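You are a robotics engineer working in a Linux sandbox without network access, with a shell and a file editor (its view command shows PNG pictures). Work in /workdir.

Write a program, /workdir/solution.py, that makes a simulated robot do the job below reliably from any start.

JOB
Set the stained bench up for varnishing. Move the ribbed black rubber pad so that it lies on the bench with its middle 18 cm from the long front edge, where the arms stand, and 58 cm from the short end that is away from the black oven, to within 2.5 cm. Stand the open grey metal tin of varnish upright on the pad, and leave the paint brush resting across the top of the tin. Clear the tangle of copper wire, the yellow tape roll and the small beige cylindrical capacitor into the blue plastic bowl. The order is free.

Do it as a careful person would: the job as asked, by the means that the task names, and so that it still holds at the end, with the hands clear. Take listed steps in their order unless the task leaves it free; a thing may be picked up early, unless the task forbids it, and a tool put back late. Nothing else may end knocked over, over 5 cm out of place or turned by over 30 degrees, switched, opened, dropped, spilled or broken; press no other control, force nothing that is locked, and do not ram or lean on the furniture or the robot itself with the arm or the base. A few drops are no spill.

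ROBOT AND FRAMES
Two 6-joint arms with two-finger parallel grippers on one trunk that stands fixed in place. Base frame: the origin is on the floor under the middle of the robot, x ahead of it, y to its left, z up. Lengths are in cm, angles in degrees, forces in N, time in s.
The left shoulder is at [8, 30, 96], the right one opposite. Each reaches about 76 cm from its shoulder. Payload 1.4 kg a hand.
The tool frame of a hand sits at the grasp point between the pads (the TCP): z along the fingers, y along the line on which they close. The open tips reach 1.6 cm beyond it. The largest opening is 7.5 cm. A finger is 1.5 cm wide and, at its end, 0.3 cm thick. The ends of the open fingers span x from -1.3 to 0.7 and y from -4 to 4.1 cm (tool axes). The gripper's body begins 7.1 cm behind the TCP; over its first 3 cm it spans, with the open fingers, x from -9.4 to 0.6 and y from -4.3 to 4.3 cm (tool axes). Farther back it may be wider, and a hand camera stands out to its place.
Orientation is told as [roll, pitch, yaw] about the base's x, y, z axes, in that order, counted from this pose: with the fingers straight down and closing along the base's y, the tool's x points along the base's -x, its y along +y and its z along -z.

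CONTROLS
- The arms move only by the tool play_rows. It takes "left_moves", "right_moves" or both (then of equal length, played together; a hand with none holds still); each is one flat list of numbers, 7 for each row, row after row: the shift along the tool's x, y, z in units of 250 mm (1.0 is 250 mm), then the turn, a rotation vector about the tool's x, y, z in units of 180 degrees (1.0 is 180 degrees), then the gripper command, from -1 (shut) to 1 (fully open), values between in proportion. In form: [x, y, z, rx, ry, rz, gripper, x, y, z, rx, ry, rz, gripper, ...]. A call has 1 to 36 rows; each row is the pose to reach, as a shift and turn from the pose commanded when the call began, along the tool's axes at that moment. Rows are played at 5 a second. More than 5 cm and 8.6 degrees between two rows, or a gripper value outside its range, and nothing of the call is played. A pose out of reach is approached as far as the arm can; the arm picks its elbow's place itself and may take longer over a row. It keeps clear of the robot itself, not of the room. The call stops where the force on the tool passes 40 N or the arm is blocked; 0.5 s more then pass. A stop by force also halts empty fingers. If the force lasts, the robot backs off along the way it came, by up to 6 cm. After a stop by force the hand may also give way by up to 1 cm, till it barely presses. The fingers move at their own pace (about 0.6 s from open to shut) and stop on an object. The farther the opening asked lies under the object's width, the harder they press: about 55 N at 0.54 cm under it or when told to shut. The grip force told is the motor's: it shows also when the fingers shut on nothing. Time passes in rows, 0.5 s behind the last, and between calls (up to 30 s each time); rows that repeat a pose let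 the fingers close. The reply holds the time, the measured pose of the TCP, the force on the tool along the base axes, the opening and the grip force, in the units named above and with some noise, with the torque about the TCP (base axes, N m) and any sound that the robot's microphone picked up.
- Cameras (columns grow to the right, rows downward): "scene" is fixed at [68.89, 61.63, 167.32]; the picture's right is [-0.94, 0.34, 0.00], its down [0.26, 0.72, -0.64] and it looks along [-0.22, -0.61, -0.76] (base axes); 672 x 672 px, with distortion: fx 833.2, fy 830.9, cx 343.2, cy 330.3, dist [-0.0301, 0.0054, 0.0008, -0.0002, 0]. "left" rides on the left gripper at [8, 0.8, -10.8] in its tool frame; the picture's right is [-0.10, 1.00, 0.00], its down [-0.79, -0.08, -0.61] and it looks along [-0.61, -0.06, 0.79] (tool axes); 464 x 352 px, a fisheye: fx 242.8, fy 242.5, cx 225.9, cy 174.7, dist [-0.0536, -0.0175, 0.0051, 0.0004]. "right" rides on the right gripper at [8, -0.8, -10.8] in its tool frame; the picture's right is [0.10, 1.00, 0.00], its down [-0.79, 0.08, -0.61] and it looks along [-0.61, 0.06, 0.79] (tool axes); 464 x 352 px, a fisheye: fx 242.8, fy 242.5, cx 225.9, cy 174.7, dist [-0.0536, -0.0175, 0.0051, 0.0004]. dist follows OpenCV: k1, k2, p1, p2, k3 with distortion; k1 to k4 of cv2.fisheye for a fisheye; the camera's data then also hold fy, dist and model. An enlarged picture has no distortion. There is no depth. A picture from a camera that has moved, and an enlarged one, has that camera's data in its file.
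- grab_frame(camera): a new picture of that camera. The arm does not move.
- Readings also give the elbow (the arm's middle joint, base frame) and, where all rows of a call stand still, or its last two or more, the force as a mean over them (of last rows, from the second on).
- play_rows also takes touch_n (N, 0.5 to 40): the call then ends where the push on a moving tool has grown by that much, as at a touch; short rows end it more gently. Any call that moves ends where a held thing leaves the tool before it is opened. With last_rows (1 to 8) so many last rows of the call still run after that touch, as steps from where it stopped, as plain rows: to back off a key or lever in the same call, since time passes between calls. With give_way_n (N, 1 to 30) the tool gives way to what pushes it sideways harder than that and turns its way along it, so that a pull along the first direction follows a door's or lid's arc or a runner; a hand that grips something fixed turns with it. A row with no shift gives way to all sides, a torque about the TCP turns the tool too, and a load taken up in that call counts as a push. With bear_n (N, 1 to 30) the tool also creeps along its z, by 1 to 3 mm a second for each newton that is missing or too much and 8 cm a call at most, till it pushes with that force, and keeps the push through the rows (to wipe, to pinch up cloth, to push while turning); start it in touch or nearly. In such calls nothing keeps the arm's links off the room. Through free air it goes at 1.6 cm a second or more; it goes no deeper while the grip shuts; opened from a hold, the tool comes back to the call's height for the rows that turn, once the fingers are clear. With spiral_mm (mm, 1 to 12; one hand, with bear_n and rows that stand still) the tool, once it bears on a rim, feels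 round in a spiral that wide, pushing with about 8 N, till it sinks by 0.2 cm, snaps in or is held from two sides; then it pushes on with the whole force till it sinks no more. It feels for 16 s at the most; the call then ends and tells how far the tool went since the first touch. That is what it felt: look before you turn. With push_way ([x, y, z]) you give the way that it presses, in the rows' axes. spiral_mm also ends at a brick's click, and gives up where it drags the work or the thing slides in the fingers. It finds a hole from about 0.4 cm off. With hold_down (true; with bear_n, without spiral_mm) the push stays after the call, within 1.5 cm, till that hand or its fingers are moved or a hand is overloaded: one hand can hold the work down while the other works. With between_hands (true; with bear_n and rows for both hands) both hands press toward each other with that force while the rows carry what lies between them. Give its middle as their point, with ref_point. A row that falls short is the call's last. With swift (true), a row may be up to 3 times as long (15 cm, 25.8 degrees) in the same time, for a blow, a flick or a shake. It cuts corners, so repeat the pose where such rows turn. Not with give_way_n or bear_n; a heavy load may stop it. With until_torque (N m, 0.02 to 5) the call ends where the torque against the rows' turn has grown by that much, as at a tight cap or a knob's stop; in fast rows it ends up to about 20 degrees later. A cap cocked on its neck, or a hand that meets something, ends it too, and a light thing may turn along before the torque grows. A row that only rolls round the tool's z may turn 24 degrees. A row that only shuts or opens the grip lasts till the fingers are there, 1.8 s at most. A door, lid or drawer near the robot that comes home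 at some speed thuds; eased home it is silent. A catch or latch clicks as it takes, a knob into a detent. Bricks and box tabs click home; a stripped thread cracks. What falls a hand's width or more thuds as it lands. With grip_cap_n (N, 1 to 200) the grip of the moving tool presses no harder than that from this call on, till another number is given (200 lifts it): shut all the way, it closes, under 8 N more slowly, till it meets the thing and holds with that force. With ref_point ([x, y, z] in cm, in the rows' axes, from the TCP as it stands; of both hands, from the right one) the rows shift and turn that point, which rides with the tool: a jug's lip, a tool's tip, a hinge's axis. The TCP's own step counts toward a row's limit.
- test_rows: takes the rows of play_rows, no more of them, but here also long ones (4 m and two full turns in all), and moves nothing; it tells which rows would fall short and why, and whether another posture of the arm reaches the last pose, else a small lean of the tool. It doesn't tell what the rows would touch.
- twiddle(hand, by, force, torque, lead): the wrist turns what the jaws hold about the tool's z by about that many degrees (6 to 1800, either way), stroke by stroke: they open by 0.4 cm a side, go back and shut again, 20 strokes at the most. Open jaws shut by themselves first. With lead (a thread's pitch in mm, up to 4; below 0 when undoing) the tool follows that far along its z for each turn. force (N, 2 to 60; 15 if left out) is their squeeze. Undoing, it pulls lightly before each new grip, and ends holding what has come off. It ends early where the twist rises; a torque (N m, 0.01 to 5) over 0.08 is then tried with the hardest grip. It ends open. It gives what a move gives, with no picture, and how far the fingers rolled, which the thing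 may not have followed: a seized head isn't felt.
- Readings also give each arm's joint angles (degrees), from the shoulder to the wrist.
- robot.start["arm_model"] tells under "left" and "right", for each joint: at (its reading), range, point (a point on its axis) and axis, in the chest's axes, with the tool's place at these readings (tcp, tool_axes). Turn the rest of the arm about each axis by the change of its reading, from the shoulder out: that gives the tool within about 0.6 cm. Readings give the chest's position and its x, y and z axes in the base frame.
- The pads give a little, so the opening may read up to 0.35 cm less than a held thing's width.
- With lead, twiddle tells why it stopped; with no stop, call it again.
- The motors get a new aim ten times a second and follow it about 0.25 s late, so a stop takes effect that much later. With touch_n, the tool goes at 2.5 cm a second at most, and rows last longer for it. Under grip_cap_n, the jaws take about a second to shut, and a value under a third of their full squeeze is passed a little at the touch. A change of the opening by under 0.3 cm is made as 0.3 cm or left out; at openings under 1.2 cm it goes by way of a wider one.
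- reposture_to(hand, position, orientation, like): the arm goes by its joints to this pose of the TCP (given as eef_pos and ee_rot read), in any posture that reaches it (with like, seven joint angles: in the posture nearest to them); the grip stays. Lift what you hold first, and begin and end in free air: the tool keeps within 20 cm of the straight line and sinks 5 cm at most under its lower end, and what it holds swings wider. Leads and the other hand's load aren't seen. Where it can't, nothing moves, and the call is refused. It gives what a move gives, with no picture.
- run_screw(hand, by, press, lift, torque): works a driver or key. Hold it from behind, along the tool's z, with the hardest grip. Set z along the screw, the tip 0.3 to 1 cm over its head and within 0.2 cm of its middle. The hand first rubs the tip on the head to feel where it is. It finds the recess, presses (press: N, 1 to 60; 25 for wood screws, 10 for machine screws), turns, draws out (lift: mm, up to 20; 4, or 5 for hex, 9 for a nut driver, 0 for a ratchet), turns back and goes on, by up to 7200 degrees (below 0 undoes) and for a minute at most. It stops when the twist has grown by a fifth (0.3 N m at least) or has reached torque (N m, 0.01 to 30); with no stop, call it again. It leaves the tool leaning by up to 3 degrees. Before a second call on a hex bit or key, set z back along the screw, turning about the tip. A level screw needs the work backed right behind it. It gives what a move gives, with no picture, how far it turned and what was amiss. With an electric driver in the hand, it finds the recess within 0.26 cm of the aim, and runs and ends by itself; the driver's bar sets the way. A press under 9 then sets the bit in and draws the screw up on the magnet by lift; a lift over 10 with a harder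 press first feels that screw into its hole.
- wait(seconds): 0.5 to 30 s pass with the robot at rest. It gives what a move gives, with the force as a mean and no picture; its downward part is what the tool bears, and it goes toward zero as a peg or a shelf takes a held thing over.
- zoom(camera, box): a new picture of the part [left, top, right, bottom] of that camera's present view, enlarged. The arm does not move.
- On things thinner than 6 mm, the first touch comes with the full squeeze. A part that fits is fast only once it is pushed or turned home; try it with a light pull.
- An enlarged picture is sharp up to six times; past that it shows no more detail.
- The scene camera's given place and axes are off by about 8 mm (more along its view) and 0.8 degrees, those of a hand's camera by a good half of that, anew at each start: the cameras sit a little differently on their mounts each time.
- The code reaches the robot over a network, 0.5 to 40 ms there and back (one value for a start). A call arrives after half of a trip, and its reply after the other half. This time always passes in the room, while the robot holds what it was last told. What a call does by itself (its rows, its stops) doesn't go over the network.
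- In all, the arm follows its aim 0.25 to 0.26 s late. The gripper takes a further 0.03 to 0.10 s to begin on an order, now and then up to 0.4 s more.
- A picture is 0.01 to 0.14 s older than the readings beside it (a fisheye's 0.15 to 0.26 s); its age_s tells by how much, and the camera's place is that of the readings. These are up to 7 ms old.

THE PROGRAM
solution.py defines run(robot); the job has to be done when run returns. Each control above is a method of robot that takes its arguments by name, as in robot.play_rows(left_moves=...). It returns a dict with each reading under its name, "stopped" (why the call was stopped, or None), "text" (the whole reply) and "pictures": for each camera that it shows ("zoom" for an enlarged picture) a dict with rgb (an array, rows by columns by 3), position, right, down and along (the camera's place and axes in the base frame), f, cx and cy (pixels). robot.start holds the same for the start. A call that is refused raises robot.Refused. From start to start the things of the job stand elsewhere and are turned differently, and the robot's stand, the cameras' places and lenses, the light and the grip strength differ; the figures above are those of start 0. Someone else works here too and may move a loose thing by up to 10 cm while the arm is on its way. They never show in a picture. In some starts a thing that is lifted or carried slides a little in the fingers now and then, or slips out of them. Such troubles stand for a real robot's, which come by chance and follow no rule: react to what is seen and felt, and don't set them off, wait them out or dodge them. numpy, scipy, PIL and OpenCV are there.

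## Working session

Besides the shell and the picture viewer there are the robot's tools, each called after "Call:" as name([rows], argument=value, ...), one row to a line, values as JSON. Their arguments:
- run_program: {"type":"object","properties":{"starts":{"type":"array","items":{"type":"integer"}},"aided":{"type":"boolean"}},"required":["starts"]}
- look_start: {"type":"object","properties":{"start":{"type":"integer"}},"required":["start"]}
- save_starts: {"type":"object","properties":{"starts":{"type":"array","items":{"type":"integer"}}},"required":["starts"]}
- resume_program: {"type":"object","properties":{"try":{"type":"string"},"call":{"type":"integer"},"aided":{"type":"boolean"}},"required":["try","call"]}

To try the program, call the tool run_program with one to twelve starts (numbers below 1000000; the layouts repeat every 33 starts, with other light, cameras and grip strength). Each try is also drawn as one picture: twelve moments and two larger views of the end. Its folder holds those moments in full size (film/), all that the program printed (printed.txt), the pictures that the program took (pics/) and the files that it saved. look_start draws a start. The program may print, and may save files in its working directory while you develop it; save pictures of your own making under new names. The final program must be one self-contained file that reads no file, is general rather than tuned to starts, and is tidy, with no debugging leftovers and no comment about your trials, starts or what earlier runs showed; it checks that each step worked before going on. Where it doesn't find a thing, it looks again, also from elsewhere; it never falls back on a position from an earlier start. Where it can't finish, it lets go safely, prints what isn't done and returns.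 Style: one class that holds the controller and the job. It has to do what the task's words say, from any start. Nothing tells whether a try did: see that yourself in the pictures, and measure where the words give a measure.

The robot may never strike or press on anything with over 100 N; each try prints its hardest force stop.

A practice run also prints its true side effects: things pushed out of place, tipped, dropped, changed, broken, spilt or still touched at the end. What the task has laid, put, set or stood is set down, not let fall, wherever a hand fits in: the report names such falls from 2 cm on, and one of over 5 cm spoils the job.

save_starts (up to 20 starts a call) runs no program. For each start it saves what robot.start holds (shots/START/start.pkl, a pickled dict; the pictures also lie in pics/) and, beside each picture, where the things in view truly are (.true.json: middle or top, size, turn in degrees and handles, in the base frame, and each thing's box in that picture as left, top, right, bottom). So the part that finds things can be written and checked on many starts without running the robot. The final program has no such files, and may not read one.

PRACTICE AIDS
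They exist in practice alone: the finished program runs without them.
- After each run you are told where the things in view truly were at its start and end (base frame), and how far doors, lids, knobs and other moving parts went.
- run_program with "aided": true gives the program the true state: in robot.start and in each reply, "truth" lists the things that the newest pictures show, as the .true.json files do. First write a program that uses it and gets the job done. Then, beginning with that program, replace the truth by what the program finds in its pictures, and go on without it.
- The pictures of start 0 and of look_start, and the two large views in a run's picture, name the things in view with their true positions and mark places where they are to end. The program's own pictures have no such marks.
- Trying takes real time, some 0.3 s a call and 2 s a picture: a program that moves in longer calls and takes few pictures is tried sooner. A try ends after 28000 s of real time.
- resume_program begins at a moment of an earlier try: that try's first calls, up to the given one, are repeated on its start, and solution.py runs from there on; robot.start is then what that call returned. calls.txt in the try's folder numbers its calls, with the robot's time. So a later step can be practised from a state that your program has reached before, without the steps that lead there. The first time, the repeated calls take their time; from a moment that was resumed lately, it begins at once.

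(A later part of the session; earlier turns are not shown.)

```bash
cd /workdir && sed -n 1,290p src/c_work.py
```

```text
    def track(self, name, views):
        """Finds a known thing again in new views, at its place or plainly near it. Tells how far it has moved; None
        if the views leave that in doubt."""
        shape, pose = self.things[name]
        views = [self.among(view, name) for view in views]
        (found, margin), new_shape = self.fit(name, shape, pose, views, 0.6), shape
        if margin < 0.1:
            elsewhere = self.search(name, views, pose[:3, 3], 13)
            if elsewhere[0] > margin + 0.05:
                margin, new_shape, found = elsewhere
                margin -= PLAIN
        if margin < 0:
            return None
        turns = SHAPES[new_shape]["turns"] * DEG
        if turns:
            found = found @ spin(2, turns * np.round((heading(pose) - heading(found)) / turns))
        if name == "wad" and norm(between(pose, found)[:3]) < 1.5:
            found = shift(found[:3, 3]) @ spin(2, heading(pose))  # only enlarged scene views show its turn
        self.things[name] = new_shape, found
        step = between(pose, found)
        return norm(step[:3]) + norm(step[3:]) * SHAPES[shape]["size"] + 10 * (new_shape != shape)

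    def unchanged(self, views, name, place):
        """Whether the named thing (if any) and the others round a place are still where they were thought to be."""
        moved = self.track(name, views) if name else 0
        if moved is None:
            raise RuntimeError(f"the {name} is not where it was")
        for other, (shape, pose) in list(self.things.items()):
            if other != name and norm((pose[:3, 3] - place)[:2]) < 24 + SHAPES[shape]["size"]:
                distance = self.track(other, views)
                if distance is None or distance < 2:
                    self.things[other] = shape, pose
                else:
                    moved = max(moved, distance)
        return moved < 2

    def fit_held(self, view):
        """Finds how the held thing sits in the hand. Tells how far it has slid, or None if it is not seen there."""
        side, name, shape, inside = self.held
        view = dict(self.among(view, name), pose=self.mount[side])
        fits = [refine(shape, spin(1, turn * DEG) @ inside, [view], [0.5, 0.15, 0.5, 1.5 * DEG, 4 * DEG, 1.5 * DEG],
                       self.rng, 0.003, np.zeros(3)) + (turn,) for turn in (0, -9, 9)]
        pose, rating, _ = max(fits, key=lambda fit: fit[1] - 0.004 * abs(fit[2]))
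        if rating < SHAPES[shape]["sure"] - 0.05:
            return None
        slid = norm(apply(pose, skin(shape)) - apply(inside, skin(shape))).max()
        if slid < SLIDE[name]:
            return 0
        self.held = side, name, shape, pose
        return slid

    # -------------------------------------------------------------------------------------------------------- planning

    def strain(self, side, poses, back, steep):
        """How awkward it is for the arm to come to each tool pose from that far back: infinite if out of reach."""
        spare = np.minimum(self.joints(side, poses)[1], self.joints(side, backed(poses, back, steep))[1] + 0.2)
        lean = np.arccos(np.clip(-poses[..., 2, 2], -1, 1))
        return np.where(spare > 0.6, 2 * np.exp(-np.abs(spare) / 1.5) + ((lean - 15 * DEG) / (35 * DEG)) ** 2, np.inf)

    def effort(self, side, poses, costs, opening, back, steep, **more):
        """The given costs of tool poses, plus the strain and the risk of touching something on the way in."""
        costs = costs + self.strain(side, poses, back, steep)
        best = np.argsort(costs)[:min(2000, np.isfinite(costs).sum())]
        risk = np.full(len(poses), np.inf)
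        if len(best):
            room = np.min([self.clearance(side, backed(poses[best], back * part, steep), opening, **more)
                           for part in ((0, 0.25, 0.55, 1) if back > 4 else (0, 1))], axis=0)
            risk[best] = 5 * np.exp(-np.maximum(room, 0) / 0.9) + BLOCKED * (room < 0.35) * (1.05 - 0.1 * room)
        return costs + risk

    def grip_costs(self, name, side, without=()):
        """The cost of each way to take a thing with that hand."""
        shape, pose = self.things[name]
        local, _, openings, _, costs = grips(shape)
        costs = costs + self.shunned(name, side, pose @ local)
        for opening in np.unique(openings):
            same = openings == opening
            costs[same] = self.effort(side, pose @ local[same], costs[same], opening, HOVER, 1,
                                      close=("bench", name, self.carrier(name)), without=without)
        return np.where(costs < BLOCKED, costs, np.inf)

    def best_place(self, side, name, shape, inside, width, site, without=()):
        """The cheapest of a site's places for a thing that sits like that in the hand: its cost and the thing's pose."""
        choices, best = site["choices"], (np.inf, None)
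        tools = site["places"](choices, shape, inside)[0] @ inverse(inside)
        choices = choices[np.isfinite(self.strain(side, tools, site["back"], site["steep"]))][:site.get("sample")]
        for scatter in site.get("scatters", [0]) if len(choices) else []:
            places, costs = site["places"](choices, shape, inside)
            costs = self.effort(side, places @ inverse(inside), costs, min(OPEN, width + 1.6), site["back"], site["steep"],
                                load=apply(inside, skin(shape)), close=("bench", site["on"]), without=(name, *without))
            if costs.min() < min(best[0], BLOCKED):
                best = costs.min(), places[np.argmin(costs)]
            choices = choices[np.argsort(costs)[:15]]
            mates = self.rng.integers(len(choices), size=(3, 200))
            offspring = choices[mates[0]] + 0.6 * (choices[mates[1]] - choices[mates[2]])
            choices = np.vstack([choices, offspring + 0.6 * scatter * self.rng.normal(size=offspring.shape)])
        return best

    def plan(self, name, site, without=()):
        """The best way to take a thing to a site: its cost (infinite if there is none), hand, grip and end pose."""
        shape, pose = self.things[name]
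        local, holding, _, widths, _ = grips(shape)
        plans = [(np.inf, None, None, None)]
        for side in SIDES:
            costs = self.grip_costs(name, side, without) + self.detour(side, pose @ local)
            hopes, usable = costs.copy(), np.argsort(costs)[:min(1200, np.isfinite(costs).sum())]
            if site["on"] != "bowl" and len(usable) and len(site["choices"]):
                places, extra = site["places"](site["choices"], shape, None)
                some = self.rng.permutation(np.argsort(extra)[:1500])[:100]
                strain = self.strain(side, places[some] @ holding[usable, None], site["back"], site["steep"])
                hopes[:] = np.inf
                hopes[usable] = costs[usable] + (strain + extra[some]).min(1)
            for _ in range(3 if site["on"] == "bowl" else 10):
                index = np.argmin(hopes)
                if not hopes[index] + (3 if site["on"] == "bowl" else 0.5) < min(plan[0] for plan in plans):
                    break
                cost, place = self.best_place(side, name, shape, inverse(holding[index]), widths[index], site, without)
                plans.append((costs[index] + cost, side, index, place))
                steps = between(holding[index], holding)
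                hopes[norm(steps[:, :3]) + 5 * norm(steps[:, 3:]) < 1.4] = np.inf
        return min(plans, key=lambda plan: plan[0])

    def detour(self, side, poses):
        """A cost that favours a hand that is out over the bench already, turned as it is."""
        return 0 if side in self.parked else 0.3 * norm(between(self.hand(side), poses)[:, 3:]) - 0.6

    def shunned(self, name, side, poses):
        """An extra cost for grips like those that have failed on that thing."""
        steps = [between(pose, poses) for other, hand, pose in self.failed if (other, hand) == (name, side)]
        return sum(1.5 * np.exp(-norm(step[:, :3]) / 6 - norm(step[:, 3:]) / 0.5) for step in steps)

    def carrier(self, name):
        """What a thing rests on."""
        height = self.things[name][1][2, 3] - TOP
        return "bench" if height < 0.7 else "pad" if height < 4 else "tin"

    def load_on(self, name):
        """The things that rest on a thing."""
        return [other for other in self.things if other != name and self.carrier(other) == name]

    # A site has choices, which "places" turns into poses of the thing with their costs. It tells what the thing rests
    # on there, and from how far back and how steeply the hand comes.

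    def level_site(self, name, on, middle):
        """Upright, with the thing's point of balance on the point that middle() gives."""
        start = heading(self.things[name][1])

        def places(choices, shape, inside):
            poses = shift(middle()) @ spin(2, start + choices[:, 0]) @ shift(-BRUSH_BALANCE * (name == "brush"), 0, 0)
            return poses, np.abs(choices[:, 0]) * (1.0 if name == "pad" else 0.3)

        return dict(choices=grid(np.arange(-180, 180, 5) * DEG), places=places, on=on, back=2.5, steep=12)

    def free_site(self, name, start, away_from, towards):
        """A free spot of the bench, away from some points and near another."""
        points = self.bench_points(3)
        points = points[self.on_top(points, 7) & (norm(points - self.goal()) < 30)]
        gap = np.min([norm((points - point)[:, :2]) for point in away_from], axis=0) - SHAPES[THINGS[name][0]]["size"]

        def places(choices, shape, inside):
            index, turn = choices[:, 0].astype(int), choices[:, 1]
            costs = 0.06 * norm(points[index] - towards) + 3 * np.exp((6 - gap[index]) / 3) + 0.4 * np.abs(turn)
            return shift(points[index]) @ spin(2, start + turn), costs

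        choices = grid(np.flatnonzero(gap > 6), np.arange(-180, 180, 15) * DEG)
        return dict(choices=choices, places=places, on="bench", back=2.5, steep=12)

    def bowl_site(self):
        """Low in the bowl, just above its floor or what lies there already."""

        def places(choices, shape, inside):
            turn, lean, roll, x, y, rise = choices.T
            poses = spin(2, turn) @ spin(1, np.pi - lean) @ spin(2, roll) @ inside
            poses = shift(x, y, 0) @ shift(-apply(poses, skin(shape)).mean(1)) @ poses
            points = apply(poses, skin(shape))
            floor = np.interp(norm(points[..., :2]), *np.transpose(BOWL_INSIDE))
            for top in self.cleared.values():
                floor = np.maximum(floor, np.interp(norm(points[..., :2] - top[:2]), [2, 3], [top[2], 0]))
            lift = (floor - points[..., 2]).max(1) + 0.55 + np.abs(rise)
            lowest = points[..., 2].min(1) + lift
            costs = 0.8 * lowest + np.abs(rise) + 10 * np.maximum(lowest - 4.2, 0) + 0.2 * np.abs(np.hypot(x, y) - 1.8)
            return shift(self.things["bowl"][1][:3, 3]) @ shift(0, 0, lift) @ poses, costs

        units = np.array([DEG, DEG, DEG, 1, 1, 1])
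        choices = self.rng.uniform([-110, -10, -120, -4, -4, 0], [110, 70, 120, 4, 4, 5], (40000, 6)) * units
        choices[::2, 2] *= 0.25
        scatters = np.outer(np.r_[0.8 ** np.arange(10), 0], np.array([12, 6, 12, 1, 1, 0.7]) * units)
        return dict(choices=choices, sample=600, scatters=scatters, places=places, on="bowl", back=11.0, steep=1)

    def site_for(self, name):
        if name in SCRAP:
            return self.bowl_site()
        if name == "pad":
            return self.level_site(name, "bench", self.goal)
        on, height = SUPPORT[name], PAD_HEIGHT if name == "tin" else TIN_HEIGHT
        return self.level_site(name, on, lambda: self.things[on][1][:3, 3] + height * UP)

    # -------------------------------------------------------------------------------------------------------- handling

    def back_away(self, side, distance):
        """Draws a hand back from where it is by as much of that distance as it can reach."""
        poses = np.array([backed(self.hand(side), part * distance, steep)
                          for part in (1, 0.75, 0.5, 0.25) for steep in (1, 0.3)])
        poses = poses[self.joints(side, poses)[1] > 0.1]
        if len(poses):
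            self.move(side, poses[0], pace=1.2)

    def take(self, name, side, index):
        """Grips a thing and lifts it a little. False if something has moved, so that a new plan is needed."""
        shape = self.things[name][0]
        grip, holding, opening, width, _ = (column[index] for column in grips(shape))

        def target(back):
            return backed(self.things[name][1] @ grip, back)

        self.failed.append((name, side, target(0)))
        self.travel(side, target(HOVER))
        self.set_fingers(side, opening)
        if not self.unchanged([self.hand_look(side)], name, target(0)[:3, 3]):
            self.failed.pop()
            return False
        self.move(side, target(NEAR), 0.4)
        moved = self.track(name, [self.hand_look(side)])
        if moved is not None and moved > 2:
            self.failed.pop()
            return False
        if moved is None and not self.unchanged([self.scene_look(around(target(0)[:3, 3], 14))], name, target(0)[:3, 3]):
            return False
        self.move(side, target(NEAR - 1), 0.2)
        self.move(side, target(0), 0.15, rounds=5)
        if norm(between(self.hand(side), target(0))[:3]) > 0.7:
            raise RuntimeError(f"the fingers did not come down round the {name}")
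        openings = np.r_[np.arange(opening, max(width - 0.8, 1.2), -0.7)[1:], 0, 0, 0]
        self.play(side, np.tile(self.command[side], (len(openings), 1, 1)), openings, grip_cap_n=SQUEEZE.get(name, 200))
        if abs(self.width(side) - width + 0.1) > (1.3 if name == "wad" else 0.9):
            self.set_fingers(side, opening, 3)
            raise RuntimeError(f"the fingers did not get the {name}")
        miss = (inverse(self.hand(side)) @ self.things.pop(name)[1] @ grip)[:3, 3]
        self.held = side, name, shape, shift(miss * [1, 0, 1]) @ inverse(holding)
        self.move(side, backed(self.hand(side), 2.5, 6), 0.5, pace=0.6)
        self.check_hold(self.hand_look(side) if name not in SCRAP else None)
        return True

    def check_hold(self, view=None):
        """Makes sure that the thing is still in the hand, and tells how far it has slid there."""
        side, name = self.held[:2]
        slid = self.fit_held(view) if view else 0
        if (slid is None) if name == "tin" else self.width(side) < 0.7:
            self.held = None
            raise RuntimeError(f"the {name} is not in the hand")
        return slid or 0

    def put(self, site):
        """Carries the held thing to a site, sets it down there and draws the hand back."""
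        side, name, shape, _ = self.held
        on = site["on"] if site["on"] != "bench" else None
        for _ in range(4):
            cost, place = self.best_place(side, name, shape, self.held[3], self.width(side), site)
            if not np.isfinite(cost):
                raise RuntimeError(f"no room to set the {name} down")
            before = self.things[on][1] if on else np.eye(4)
            self.travel(side, backed(place @ inverse(self.held[3]), site["back"], site["steep"]))
            views = [self.hand_look(side), self.scene_look(around(place[:3, 3], 16))]
            slid = self.check_hold(views[0] if name not in SCRAP else None)
            hidden = name == "tin"
            if self.unchanged(views, None if hidden else on, place[:3, 3]) and slid < 2:
                break
            if hidden and on and "pad" in self.undone():
                raise RuntimeError("the pad has been moved")
        else:
            raise RuntimeError(f"the place for the {name} keeps changing")
        place = shift(self.things[on][1][:3, 3] - before[:3, 3]) @ place if on else place
        tool = place @ inverse(self.held[3])
        if on == "bowl":
            self.move(side, backed(tool, 8), 0.4)
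            self.move(side, backed(tool, 2), 0.3)
            self.move(side, tool, 0.3, rounds=3)
        else:
            self.move(side, backed(tool, 1.2, 12), 0.2)
            self.move(side, shift(0, 0, -0.35) @ tool, 0.2, pace=0.4, rounds=3)
        self.check_hold()
        if (self.hand(side) - tool)[2, 3] > (2.5 if on == "bowl" else 0.9):
            self.move(side, backed(tool, site["back"], site["steep"]))
            raise RuntimeError(f"the {name} does not come down")
        self.let_go(on)

    def let_go(self, on):
        side, name, shape, inside = self.held
        pose = self.hand(side) @ inside
```

```bash
cd /workdir && sed -n 290,540p src/c_work.py
```

```text
        pose = self.hand(side) @ inside
        self.held = None
        self.failed = [entry for entry in self.failed if entry[0] != name]
        if on == "bowl":
            points = apply(pose, skin(shape)) - self.things["bowl"][1][:3, 3]
            self.cleared[name] = np.r_[points.mean(0)[:2], min(points[:, 2].max() - 0.6, np.ptp(points[:, 2]) + 1.5)]
        else:
            self.things[name] = shape, self.resting(name, (shift(pose[:3, 3]) @ spin(2, heading(pose)))[None])[0]
        self.set_fingers(side, min(OPEN, self.width(side) + (2.6 if name == "tin" else 1.6)), 3)
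        self.back_away(side, 11 if on == "bowl" else HOVER)
        if on != "bowl" and self.track(name, [self.hand_look(side)]) is None:
            raise RuntimeError(f"the {name} is not where it was set down")

    def best_stroke(self, without=()):
        """The best way to stroke the pad towards an arm, with the hand rolled on its side, where it reaches farthest.
        Gives its cost (infinite if there is none), the hand, the tool's pose on the pad and the stroke's direction."""
        pose, plans = self.things["pad"][1], [(np.inf, None, None, None)]
        near, aside, turn, lean, roll = grid(np.r_[-1.5:4:0.5, 4:6:0.25], [0, -1.2, 1.2], range(-30, 31, 10),
                                             range(40, 65, 2), [-90, 90]).T
        for side, bend in itertools.product(SIDES, (0, -20, 20)):
            away = pose[:3, 3] - arm_base(side)
            axes = shift(pose[:3, 3]) @ spin(2, np.arctan2(away[1], away[0]) + bend * DEG)
            pull, spots = -axes[:3, 0], axes @ shift(-near, aside, 0)
            touch, pressed = (with_tips_at(spots @ spin(2, turn * DEG) @ spin(1, np.pi - angle * DEG) @ spin(2, roll * DEG)
                                           @ shift(0, 0, -1.6), 0.6, TOP + PAD_HEIGHT) for angle in (lean, lean + 4))
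            trail = spots[:, None, :3, 3] + np.arange(-0.75, 5, 0.25)[:, None] * pull + 0.7 * UP
            on_pad, spare = distance_to("pad", pose, trail) < -0.1, self.joints(side, touch)[1]
            usable = on_pad[:, 0] & (on_pad.sum(1) > 5) & (spare > 0.9)
            gaps = [distance_to(shape, at, apply(pose, skin("pad")) + 3 * pull).min()
                    for name, (shape, at) in self.things.items() if name not in ("pad", *without)]
            if usable.any() and min(gaps, default=1) > 0.3:
                costs = 0.03 * (abs(bend) + np.abs(turn)) + 0.4 * np.abs(aside) + 12 * np.exp(-on_pad.sum(1) / 10)
                costs += 2.5 * np.maximum(1.7 - spare, 0) + self.shunned("pad", side, touch) + self.detour(side, touch)
                for poses in (pressed, shift(STROKE * pull - 0.8 * UP) @ touch):
                    costs[usable] += self.effort(side, poses[usable], 0, 0, 3, 3, close=("bench", "pad"), without=without)
                best = np.argmin(np.where(usable, costs, np.inf))
                plans += [(costs[best], side, touch[best], pull)] if costs[best] < BLOCKED / 2 else []
        return min(plans, key=lambda plan: plan[0])

    def draw_nearer(self):
        """Brings the pad within reach of a grip. The fingertips slide on its top, so this takes several quick strokes."""
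        for _ in range(14):
            _, side, touch, pull = self.best_stroke()
            if side is None:
                self.clear_for_stroke()
                break
            pose = self.things["pad"][1]
            self.travel(side, backed(touch, 3, 3))
            self.set_fingers(side, 0)
            if not self.unchanged([self.hand_look(side)], "pad", pose[:3, 3]):
                break
            touch, pose = shift(self.things["pad"][1][:3, 3] - pose[:3, 3]) @ touch, self.things["pad"][1]
            if self.joints(side, touch)[1] < 0.7:
                continue
            self.move(side, shift(0.6 * UP) @ touch, 0.25, rounds=4)
            self.move(side, shift(DRAW_PRESS * (0.3 * pull - UP)) @ touch)
            self.play(side, shift(np.outer([0.5, 1], STROKE * pull)) @ self.command[side], np.zeros(2))
            self.move(side, shift(STROKE * pull + 4 * UP) @ touch, pace=2)
            self.things["pad"] = "pad", shift(pull) @ pose
            if self.track("pad", [self.hand_look(side)]) is None:
                raise RuntimeError("the pad is lost from sight")
            if (self.things["pad"][1] - pose)[:3, 3] @ pull < 0.3:
                self.failed.append(("pad", side, touch))
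            if self.grip_costs("pad", side).min() < 3:
                break

    def clear_for_stroke(self):
        """Sets aside the thing that is most in the way of an arm that stretches out to the pad."""
        others = set(self.things) - {"pad", "bowl"}
        _, side, touch, _ = self.best_stroke(others)
        line = np.linspace(arm_base(side or "left"), self.things["pad"][1][:3, 3], 16)
        others = [name for name in others if not self.load_on(name)]
        gaps = {name: distance_to(*self.things[name], line).min() for name in others}
        if side is None or not gaps or not self.set_aside(min(gaps, key=gaps.get), *line):
            raise RuntimeError("the pad is out of reach")

    def carry_out(self, name, site, plan):
        if self.take(name, *plan[1:3]):
            self.put(site)

    def shift_to(self, name, sites):
        """Takes a thing to the first of the sites for which there is a plan; False if there is none."""
        for site in sites:
            plan = self.plan(name, site)
            if np.isfinite(plan[0]):
                self.carry_out(name, site, plan)
                return True
        return False

    def set_aside(self, name, *points):
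        """Takes a thing away from the points and the pad's goal: scrap into the bowl, if that can be done."""
        pose = self.things[name][1]
        sites = [self.bowl_site()] if name in SCRAP and "bowl" in self.things else []
        return self.shift_to(name, sites + [self.free_site(name, heading(pose), [self.goal(), *points], pose[:3, 3])])

    def make_way(self, name):
        """For a thing that no hand can take to its place: moves what hinders it, or else the thing itself a part of
        the way, to where the other hand or another grip can go on."""
        (shape, pose), site = self.things[name], self.site_for(name)
        end = self.things["bowl"][1][:3, 3] if name in SCRAP else self.goal()
        others = [other for other in self.things if other not in (name, "bowl", site["on"], self.carrier(name))]
        for other in sorted(others, key=lambda other: (other not in SCRAP, other == "tin")):
            there = self.things[other][1][:3, 3]
            near = min(norm(there - pose[:3, 3]), norm(there - end)) < 30 and not self.load_on(other)
            if near and np.isfinite(self.plan(name, site, (other,))[0]) and self.set_aside(other, pose[:3, 3]):
                return
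        for towards in (end, (end + self.goal()) / 2, self.patch([10], [GOAL_ALONG])[0]):
            stopover = self.free_site(name, heading(pose), [pose[:3, 3]], towards)
            plan = self.plan(name, stopover)
            if np.isfinite(plan[0]):
                self.things[name] = shape, plan[3]
                onward = self.plan(name, site)[0]
                self.things[name] = shape, pose
                if np.isfinite(onward):
                    self.carry_out(name, stopover, plan)
                    return
        if name != "pad":
            raise RuntimeError(f"no hand can take the {name} to its place")
        self.draw_nearer()

    # --------------------------------------------------------------------------------------------------------- the work

    def undone(self):
        """The things that are not yet where they belong, in the order of the work."""
        names = [name for name in SCRAP if name not in self.cleared]
        at = {name: apply(pose, np.array([[BRUSH_BALANCE * (name == "brush"), 0, 0]]))[0]
              for name, (_, pose) in self.things.items()}
        loaded = "tin" in self.load_on("pad")
        done = "pad" in at and norm(at["pad"] - self.goal()) < (1.8 if loaded else 1.0)
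        names += [] if done else ["pad"]
        done = done and loaded and norm((at["tin"] - at["pad"])[:2]) < 1.6
        names += [] if done else ["tin"]
        done = done and "brush" in self.load_on("tin") and norm((at["brush"] - at["tin"])[:2]) < 2.5
        return names + ([] if done else ["brush"])

    def due(self):
        """The things whose turn it may be: the scrap and the pad come first, then the tin, then the brush."""
        names = self.undone()
        names = [name for name in names if name in SCRAP] + [name for name in names if name not in SCRAP][:1]
        names = [name for name in names if self.setbacks[name] < PATIENCE]
        return [name for name in names if name in (*SCRAP, "pad")] or names

    def advance(self):
        """Does the next piece of the work, the easiest first."""
        names = [name for name in self.due() if name in self.things and SUPPORT[name] in (*self.things, "bench")]
        self.current = (names or self.due())[0]
        if not names:
            raise RuntimeError(f"the {self.current} or its place is not in sight")
        sites = {name: self.site_for(name) for name in names if not self.load_on(name)}
        plans = {name: self.plan(name, site) for name, site in sites.items()}
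        costs = {name: self.grip_costs(name, side)[index] + LATER.get(name, 0) + self.setbacks[name]
                 for name, (cost, side, index, _) in plans.items() if np.isfinite(cost)}
        if costs:
            name = self.current = min(costs, key=costs.get)
            self.carry_out(name, sites[name], plans[name])
            return
        name = self.current = min(names, key=self.setbacks.get)
        self.setbacks[name] += 0.5
        if not self.load_on(name):
            self.make_way(name)
            return
        while self.load_on(name):
            name = self.load_on(name)[0]
        if not self.set_aside(name, self.things[self.current][1][:3, 3]):
            raise RuntimeError(f"the {name} cannot be taken off")

    def look_in_bowl(self):
        """The names of the scrap that a hand sees in the bowl."""
        bowl, seen = self.things["bowl"][1], set()
        for side in sorted(SIDES, key=lambda side: norm(arm_base(side) - bowl[:3, 3])):
            if not seen >= set(SCRAP) - set(self.things):
                view = self.look_at(side, apply(bowl, grid([-4, 4], [-4, 4], [2])), 26, 0.98)
                seen.update(scrap_in_bowl(view, bowl) if view else [])
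        return seen

    def inspect(self):
        """With the arms out of the way, finds all things again; a hand looks for those that the scene camera misses."""
        for side in SIDES:
            self.park(side)
        views = [self.scene_look(self.bench_points(4), 3)]
        self.find_all(views)
        if "bowl" in self.things and set(SCRAP) - set(self.things) - self.confirmed:
            self.confirmed |= self.look_in_bowl() - set(self.things)
            self.cleared.update({name: 2.5 * UP for name in self.confirmed - set(self.cleared)})
            for name in set(self.cleared) - self.confirmed:
                margin, shape, pose = self.search(name, [self.among(views[0])])
                if margin > 0.05:
                    self.things[name] = shape, pose
                    del self.cleared[name]
        for length in self.rng.permutation(np.arange(self.length - 15, 10, -20)):
            if set(THINGS) - set(self.things) - set(self.cleared):
                points = self.patch([5, 17, 29, 41], [length - 12, length, length + 12])
                view = self.look_at(min(SIDES, key=lambda side: norm(arm_base(side) - points.mean(0))), points)
                views += [view] if view else []
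                self.find_all(views)
        self.make_map(views[0])

    def free_hands(self):
        """Sets down what a hand still holds, opens the hands and folds the arms away."""
        if self.held:
            side, name, shape, inside = self.held
            pose = self.hand(side) @ inside
            self.attempt(lambda: self.put(self.free_site(name, heading(pose), [self.goal()], pose[:3, 3])))
        if self.held:
            drop = apply(self.hand(side) @ self.held[3], skin(shape))[:, 2].min() - TOP + 0.5
            commands = shift(0, 0, -np.linspace(0, drop, 31)[1:]) @ self.command[side]
            with contextlib.suppress(RuntimeError):
                self.play(side, commands, np.zeros(len(commands)), touch_n=8)
            self.held = None
        for side in set(SIDES) - self.parked:
            if self.opening[side] == 0:
                self.set_fingers(side, min(OPEN, self.width(side) + 2), 3)
            self.back_away(side, 8)
            self.set_fingers(side, OPEN)
            self.park(side)

    def attempt(self, step):
        """Runs a step and tells whether it went through."""
        try:
            step()
            return True
        except Exception as trouble:
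            print("Setback:", trouble)
            return False

    def work(self):
        checked = False
        if any(self.attempt(self.survey) for _ in range(3)):
            for _ in range(STEP_LIMIT):
                if self.due():
                    checked = False
                    if not self.attempt(self.advance):
                        self.setbacks[self.current] += 1
                        checked = self.attempt(self.free_hands) and self.attempt(self.inspect)
                elif checked:
                    break
                else:
                    checked = self.attempt(self.inspect)
        any(self.attempt(self.free_hands) for _ in range(3))
        for name in self.undone():
            print(f"Not done: the {name} is not in its place.")
        if not self.undone():
            print("The bench is set up for varnishing.")


def run(robot):
    BenchJob(robot).work()
```

```bash
cd /workdir && sed -n 1,300p src/b_job.py
```

```text
# ------------------------------------------------------------------------------------------------------------ the job

class BenchJob:
    """The controller of both arms, what is known of the bench and the things on it, and the job.

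    A step that does not work raises RuntimeError; the job then looks again and goes on from what it sees.
    """

    def __init__(self, robot):
        self.robot, self.state = robot, robot.start
        self.rng = np.random.default_rng(0)
        cameras = {name: make_view(picture) for name, picture in robot.start["pictures"].items()}
        self.cameras, self.scene_pose = cameras, cameras["scene"]["pose"]
        self.mount = {side: inverse(self.reading(side)) @ cameras[side]["pose"] for side in SIDES}
        self.command = {side: self.reading(side) for side in SIDES}
        self.opening = {side: OPEN for side in SIDES}
        self.error = {side: np.zeros(6) for side in SIDES}  # nudges the read pose to the true one
        self.trim = {side: np.zeros(6) for side in SIDES}  # added to the command against sag and friction
        self.located = set()  # the hands that have been located on the map
        self.parked = set()
        # The bench's axes start at the front corner of its free end, x to the back. "way" is the sign of y towards
        # the oven, which begins after "length". Until the bench has been seen, they mark the space ahead of the robot.
        self.bench, self.way, self.length, self.measured = shift(40, 30, TOP), -1, 45, False
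        self.map = None
        self.things = {}  # name: (shape, pose)
        self.held = None  # (side, name, shape, pose in tool axes)
        self.cleared = {}  # the scrap that lies in the bowl, with the place of its top there
        self.confirmed = set()  # the scrap that has been seen there
        self.current, self.setbacks = None, dict.fromkeys(THINGS, 0)  # the thing in work; how often each has failed
        self.failed = []  # (name, side, tool pose) of the grips that came to nothing

    # ---------------------------------------------------------------------------------------------------------- moving

    def reading(self, side):
        T = shift(self.state[f"{side}_eef_pos"])
        T[:3, :3] = Rotation.from_euler("xyz", self.state[f"{side}_ee_rot"], degrees=True).as_matrix() * [-1, 1, -1]
        return T

    def hand(self, side):
        """The true pose of a tool."""
        return nudge(self.reading(side), self.error[side])

    def width(self, side):
        return self.state[f"{side}_gripper_width"]

    def joints(self, side, poses):
        """Joint angles and spare reach for true tool poses."""
        return solve(side, nudge(poses, -self.error[side]))

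    def play(self, side, commands, openings, **options):
        """Plays commanded poses and openings as rows."""
        start = self.command[side]
        steps = between(np.eye(4), inverse(start) @ commands) / np.repeat([25, np.pi], 3)
        rows = np.c_[steps, np.clip(2 * np.asarray(openings) / OPEN - 1, -1, 1)]
        self.state = self.robot.play_rows(**{f"{side}_moves": rows.ravel().tolist()}, **options)
        self.command[side], self.opening[side] = commands[-1], openings[-1]
        short = [self.state[key] for key in self.state if "out of reach" in key]
        if self.state["stopped"] or short:
            self.command[side], self.trim[side] = self.reading(side), np.zeros(6)
            if "left the tool" in str(self.state["stopped"]):
                self.held = None
            raise RuntimeError(f"the {side} arm stopped: {self.state['stopped'] or short[0]}")

    def follow(self, side, path, pace):
        """Moves a tool through true poses at up to pace cm a row, starting and ending gently."""
        self.parked.discard(side)
        path = np.concatenate([self.command[side][None], nudge(path, self.trim[side] - self.error[side])])
        steps = between(path[:-1], path[1:])
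        rows = np.maximum(norm(steps[:, :3]) / pace, norm(steps[:, 3:]) / (min(3.5 * pace, 7.5) * DEG)) + 1e-6
        marks_at = np.r_[0, np.cumsum(rows)]
        for part in np.array_split(np.linspace(0, marks_at[-1], int(marks_at[-1]) + 2)[1:], 1 + marks_at[-1] // 30):
            before = 2 * part[0] - part[1] if len(part) > 1 else 0
            if len(part) > 2:
                part = np.r_[before + np.array([0.15, 0.5]) * (part[0] - before), part[:-1],
                             part[-1] - np.array([0.5, 0.15, 0]) * (part[0] - before)]
            i = np.clip(np.searchsorted(marks_at, part) - 1, 0, len(rows) - 1)
            commands = nudge(path[i], steps[i] * ((part - marks_at[i]) / rows[i])[:, None])
            self.play(side, commands, np.full(len(part), self.opening[side]))

    def settle(self, side, target, tolerance, rounds=8):
        """Trims the command until the soft arm has come to the target."""
        for _ in range(rounds):
            miss = between(self.hand(side), target)
            if norm(miss[:3]) < tolerance and norm(miss[3:]) < 1.5 * DEG + 0.05 * tolerance:
                return
            trim = np.clip(self.trim[side] + 0.9 * miss, -TRIM_LIMIT, TRIM_LIMIT)
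            if self.joints(side, nudge(target, trim))[1] < 0.15:
                return
            self.trim[side] = trim
            self.follow(side, target[None], 1.5)

    def move(self, side, target, tolerance=None, pace=1.0, rounds=8):
        self.follow(side, target[None], pace)
        if tolerance:
            self.settle(side, target, tolerance, rounds)

    def set_fingers(self, side, opening, rows=1):
        """Opens or shuts the fingers in so many equal steps."""
        def play():
            openings = np.r_[np.linspace(self.width(side), opening, rows + 1)[1:], opening]
            self.play(side, np.tile(self.command[side], (len(openings), 1, 1)), openings)

        if not self.attempt(play):
            play()

    def clearance(self, side, poses, opening, load=None, close=(), without=()):
        """How far arm, hand and load (points in tool axes) stay from everything at each tool pose.

        Fingers and load are meant to touch what "close" names. The things named by "without" count as gone.
        """
        parts = (*hand_parts(opening), np.zeros((0, 3)) if load is None else load)
        sizes = [len(part) for part in parts]
        points = np.float32(apply(poses, np.vstack(parts)))
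        links = np.float32(LINK_POINTS @ forward(side, self.joints(side, poses)[0])[1])

        def leeway(name):
            fingers, load = (0, 0) if name not in close else (0, 0.8) if name == "bowl" else (2, 2.5)
            return np.repeat(np.float32([fingers, fingers, -0.3, 0 if name == "bench" else -0.7, load]), sizes)

        room = np.min([(points[..., 2] - TOP + leeway("bench")).min(1), self.from_furniture(points).min(1) - 1,
                       (links[..., 2] - TOP).min(1) - LINK_RADIUS, self.from_furniture(links).min(1) - LINK_RADIUS - 1], 0)
        for name, (shape, pose) in self.things.items():
            if name not in without:
                near = norm(poses[:, :3, 3] - pose[:3, 3]) < 23 + SHAPES[shape]["size"]
                room[near] = np.minimum(room[near], (distance_to(shape, pose, points[near]) + leeway(name)).min(1))
                room = np.minimum(room, distance_to(shape, pose, links).min(1) - LINK_RADIUS)
        return room

    def from_furniture(self, points):
        """The distance of points from the oven and from the wall behind the bench."""
        local = self.from_oven(points)
        return np.min([box_distance(local, *OVEN), box_distance(local, *OVEN_HANDLE), BENCH_DEPTH - local[..., 0]], 0)

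    def from_oven(self, points):
        """Points as their depth behind the front edge, their way past the oven's side and their height."""
        return apply(inverse(self.bench), points) * [1, self.way, 1] - [0, self.length, 0]

    def routes(self, side, goal, level):
        """Candidate paths of a tool to a goal; with level, only those that keep its load the same way up."""
        start, t = self.hand(side), np.linspace(0, 1, 33)
        centre = shift(self.held[3][:3, 3] if self.held else np.zeros(3))
        a, b = start @ centre, goal @ centre
        step = between(a, b)
        sideways = unit(np.cross(step[:3], UP))
        found = []
        for height, bow, ramp in grid([0, 3.5, 5.5, 8, 11, 16], [0, 5, -5, 11, -11, 18, -18], [4, 13]):
            path = nudge(a, t[:, None] * step)
            path[:, :3, 3] += np.sin(np.pi * t)[:, None] * bow * sideways
            path = np.concatenate([np.tile(a, (4, 1, 1)), path, np.tile(b, (4, 1, 1))])
            rise = np.minimum(np.minimum(np.arange(41) / ramp, np.arange(41)[::-1] / 4), 1)
            path[:, 2, 3] += rise * np.maximum(TOP + height - path[:, 2, 3], 0)
            found.append(path @ inverse(centre))
        if not level:
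            t = np.linspace(0, 1, 41)[:, None]
            q0, q1 = self.joints(side, np.array([start, goal]))[0]
            for fold, wait in grid([0, 0.15, 0.3, 0.5, 0.75, 1], [0, 0.15, 0.3]):
                q = q0 + np.clip((t - wait) / (1 - 2 * wait), 0, 1) * (q1 - q0)
                q[:, 1:4] += fold * np.clip(np.minimum(t, 1 - t) / 0.3, 0, 1) * (FOLDED - q[:, 1:4])
                found.append(nudge(forward(side, q)[0], self.error[side]))
        return np.array(found)

    def best_route(self, side, goal):
        """The shortest of the routes that keep well clear of everything, or None."""
        level = self.held is not None and self.held[1] not in SCRAP
        paths = self.routes(side, goal, level)
        spare = self.joints(side, paths)[1]
        paths = paths[spare.min(1) >= min(0.5, spare[0, 0] - 0.05, spare[0, -1] - 0.05)]
        if not len(paths):
            return None
        load = apply(self.held[3], skin(self.held[2])) if self.held else None
        room = self.clearance(side, paths.reshape(-1, 4, 4), self.width(side), load).reshape(len(paths), -1)
        steps = between(paths[:, :-1], paths[:, 1:])
        lengths = norm(steps[..., :3]) + 10 * norm(steps[..., 3:])
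        crowding = 12 * np.exp(-(room[:, 1:] + room[:, :-1]) / 2 / (0.8 if self.held else 1.6))
        cost = np.sum(lengths * (1 + crowding), 1)
        if self.held:
            load = (paths @ self.held[3])[:, 1:, :3, 3]
            cost += np.sum(lengths * (load[..., 2] - TOP), 1) * (0.4 if level else 0.03)
            if "tin" in self.things and not level:
                cost += 5 * np.sum(lengths * (norm((load - self.things["tin"][1][:3, 3])[..., :2]) < 8), 1)
        cost[room.min(1) < min(0.8, room[0, 0] - 0.2, room[0, -1] - 0.2)] = np.inf
        return paths[np.argmin(cost)] if np.isfinite(cost.min()) else None

    def travel(self, side, goal):
        """Takes a tool to a goal by a clear route, with the other arm out of the way."""
        for other in set(SIDES) - {side}:
            self.park(other)
        route = self.best_route(side, goal)
        if route is None:
            raise RuntimeError(f"no clear route for the {side} arm")
        self.trim[side] = np.r_[0, 0, np.clip(self.trim[side][2], 0.3, 1.2) if self.held else 0.3, 0, 0, 0]
        self.follow(side, route[1:], PACE.get(self.held[1], 3.0) if self.held else 4.5)

    def park(self, side):
        """Folds an arm away to its side, out of the scene camera's view of the bench."""
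        if side in self.parked:
            return
        goal = nudge(forward(side, np.r_[SIDES[side] * 90 * DEG, FOLDED, 0, 0])[0], self.error[side])
        route = self.best_route(side, goal) if self.map else None
        if route is None:
            start = self.hand(side)
            raised = shift(0, 0, max(0, TOP + 12 - start[2, 3])) @ start
            q0, q1 = np.clip(self.joints(side, np.array([raised, goal]))[0], JOINT_LOW + 3 * DEG, JOINT_HIGH - 3 * DEG)
            q = np.linspace([q0, np.r_[q0[0], q1[1:4], q0[4:]]], [np.r_[q0[0], q1[1:4], q0[4:]], q1], 15, axis=1)
            route = nudge(forward(side, q.reshape(-1, 6))[0], self.error[side])
        self.trim[side] = np.zeros(6)
        self.follow(side, route, 4.5)
        self.parked.add(side)

    # --------------------------------------------------------------------------------------------------------- looking

    def on_top(self, points, margin=0.0):
        """Which points lie over the free part of the bench top, at least margin inside it."""
        depth, length = np.moveaxis(apply(inverse(self.bench), points)[..., :2] * [1, self.way], -1, 0)
        return np.minimum(np.minimum(depth, BENCH_DEPTH - depth), np.minimum(length, self.length - length)) > margin

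    def patch(self, depths, lengths):
        """The points of the bench top at these distances from its front edge and from its free end."""
        return apply(self.bench, grid(depths, lengths, [0]) * [1, self.way, 1])

    def bench_points(self, spacing, margin=0.0):
        return self.patch(np.arange(-margin, BENCH_DEPTH, spacing), np.arange(-margin, self.length + margin, spacing))

    def prepare(self, view):
        """Marks where the robot is in a view's way, and tells its colours relative to the bench's wood."""
        own = view.get("side")
        view["free"] = np.full(view["colours"].shape[:2], np.inf, np.float32)
        for side in [own] if own else SIDES:
            parts = [apply(self.hand(side), part) for part in hand_parts(self.width(side))[:3 if own else 4]]
            places = forward(side, self.joints(side, self.hand(side))[0])[1]
            parts += [] if own else [np.vstack(places[i:i + 2, None] + r * unit(CUBE)) for i, r in enumerate((5, 5, 8))]
            for part in parts:
                cover(view, part, 0, 0.25 if own else 1.5)
        if own:
            view["rays"] = rays(view, pixel_grid(*view["free"].shape)).astype(np.float32)
            view["free"][view["rays"][..., 2] < np.cos(54 * DEG)] = 0
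        colours = view["colours"][3::6, 3::6]
        directions = view["sparse rays"] = rays(view, pixel_grid(*view["free"].shape)[3::6, 3::6])
        bare = self.on_top(on_bench(view["pose"], directions)) & (directions @ view["pose"][2, :3] < -0.15)
        bare &= self.among(view)["free"][3::6, 3::6] == np.inf
        colours = colours[bare] if bare.sum() > 40 else colours.reshape(-1, 3)
        colours = colours[np.argsort(colours[:, 0])][len(colours) * 5 // 10:len(colours) * 9 // 10]
        view["colours"] = view["colours"] - np.median(colours, axis=0)
        return view

    def oven_range(self, view):
        """How far off each pixel of a view shows the oven."""
        if not self.measured:
            return np.inf
        eye = view["pose"][:3, 3]
        ends = self.from_oven(np.vstack([eye, eye + view["sparse rays"].reshape(-1, 3) @ view["pose"][:3, :3].T]))
        crossings = (OVEN[0] + np.array([[[-1]], [[1]]]) * (OVEN[1] + 0.7) - ends[0]) / (ends[1:] - ends[0] + 1e-9)
        first, last = crossings.min(0).max(1), crossings.max(0).min(1)
        ranges = np.float32(np.where((0 < first) & (first < last), first, np.inf)).reshape(view["sparse rays"].shape[:2])
        return cv2.resize(ranges, view["free"].shape[::-1], interpolation=cv2.INTER_NEAREST)

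    def among(self, view, *but):
        """The view with the oven and the known things, but for the named ones, marked as being in the way."""
        view = dict(view, free=np.minimum(view["free"], self.oven_range(view)))
        things = dict(self.things)
        if self.held:
            side, name, shape, pose = self.held
            things[name] = shape, self.hand(side) @ pose
        for name, (shape, pose) in things.items():
            if name not in but:
                points = apply(pose, skin(shape))
                cover(view, points, norm(points.mean(0) - view["pose"][:3, 3]) - 1, 0.3)
        return view

    def scene_look(self, points=None, tiles=1):
        """A scene picture; with points, an enlarged one of them, pieced together from tiles x tiles parts."""
        plain = dict(self.cameras["scene"], pose=self.scene_pose)
        size, boxes = len(plain["colours"]), []
        if points is not None:
            pixels = np.clip(project(plain, points), 0, size)
            span = np.clip(np.ptp(pixels, axis=0).max(), tiles * size / 5, size) // tiles
            corner = np.clip((pixels.min(0) + pixels.max(0) - span * tiles) / 2, 0, size - span * tiles) // 1
            boxes = [np.r_[at, at + span].astype(int).tolist() for at in corner + span * grid(*[range(tiles)] * 2)]
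        parts = [make_view(self.robot.zoom(camera="scene", box=box)["pictures"]["zoom"]) for box in boxes]
        if len(parts) == 1:
            view = parts[0]
        else:
            view = make_view(self.robot.grab_frame(camera="scene")["pictures"]["scene"])
            view = pieced_together(view, parts, corner, size / span, size * tiles) if parts else view
        return self.prepare(dict(view, pose=self.scene_pose))

    def hand_look(self, side):
        """A picture from a hand, placed on the map; that also tells where the hand truly is."""
        self.state = self.robot.wait(seconds=0.5)
        view = make_view(self.robot.grab_frame(camera=side)["pictures"][side])
        view = self.prepare(dict(view, pose=self.hand(side) @ self.mount[side], side=side, reading=self.reading(side)))
        self.register(view, side)
        return view

    def make_map(self, view):
        """Keeps the pattern of the bare bench top from a scene view."""
        view = self.among(view)
        wood = cv2.resize(likeness(view["colours"][::4, ::4], PAINT_INDEX["wood"]), view["free"].shape[::-1])
```

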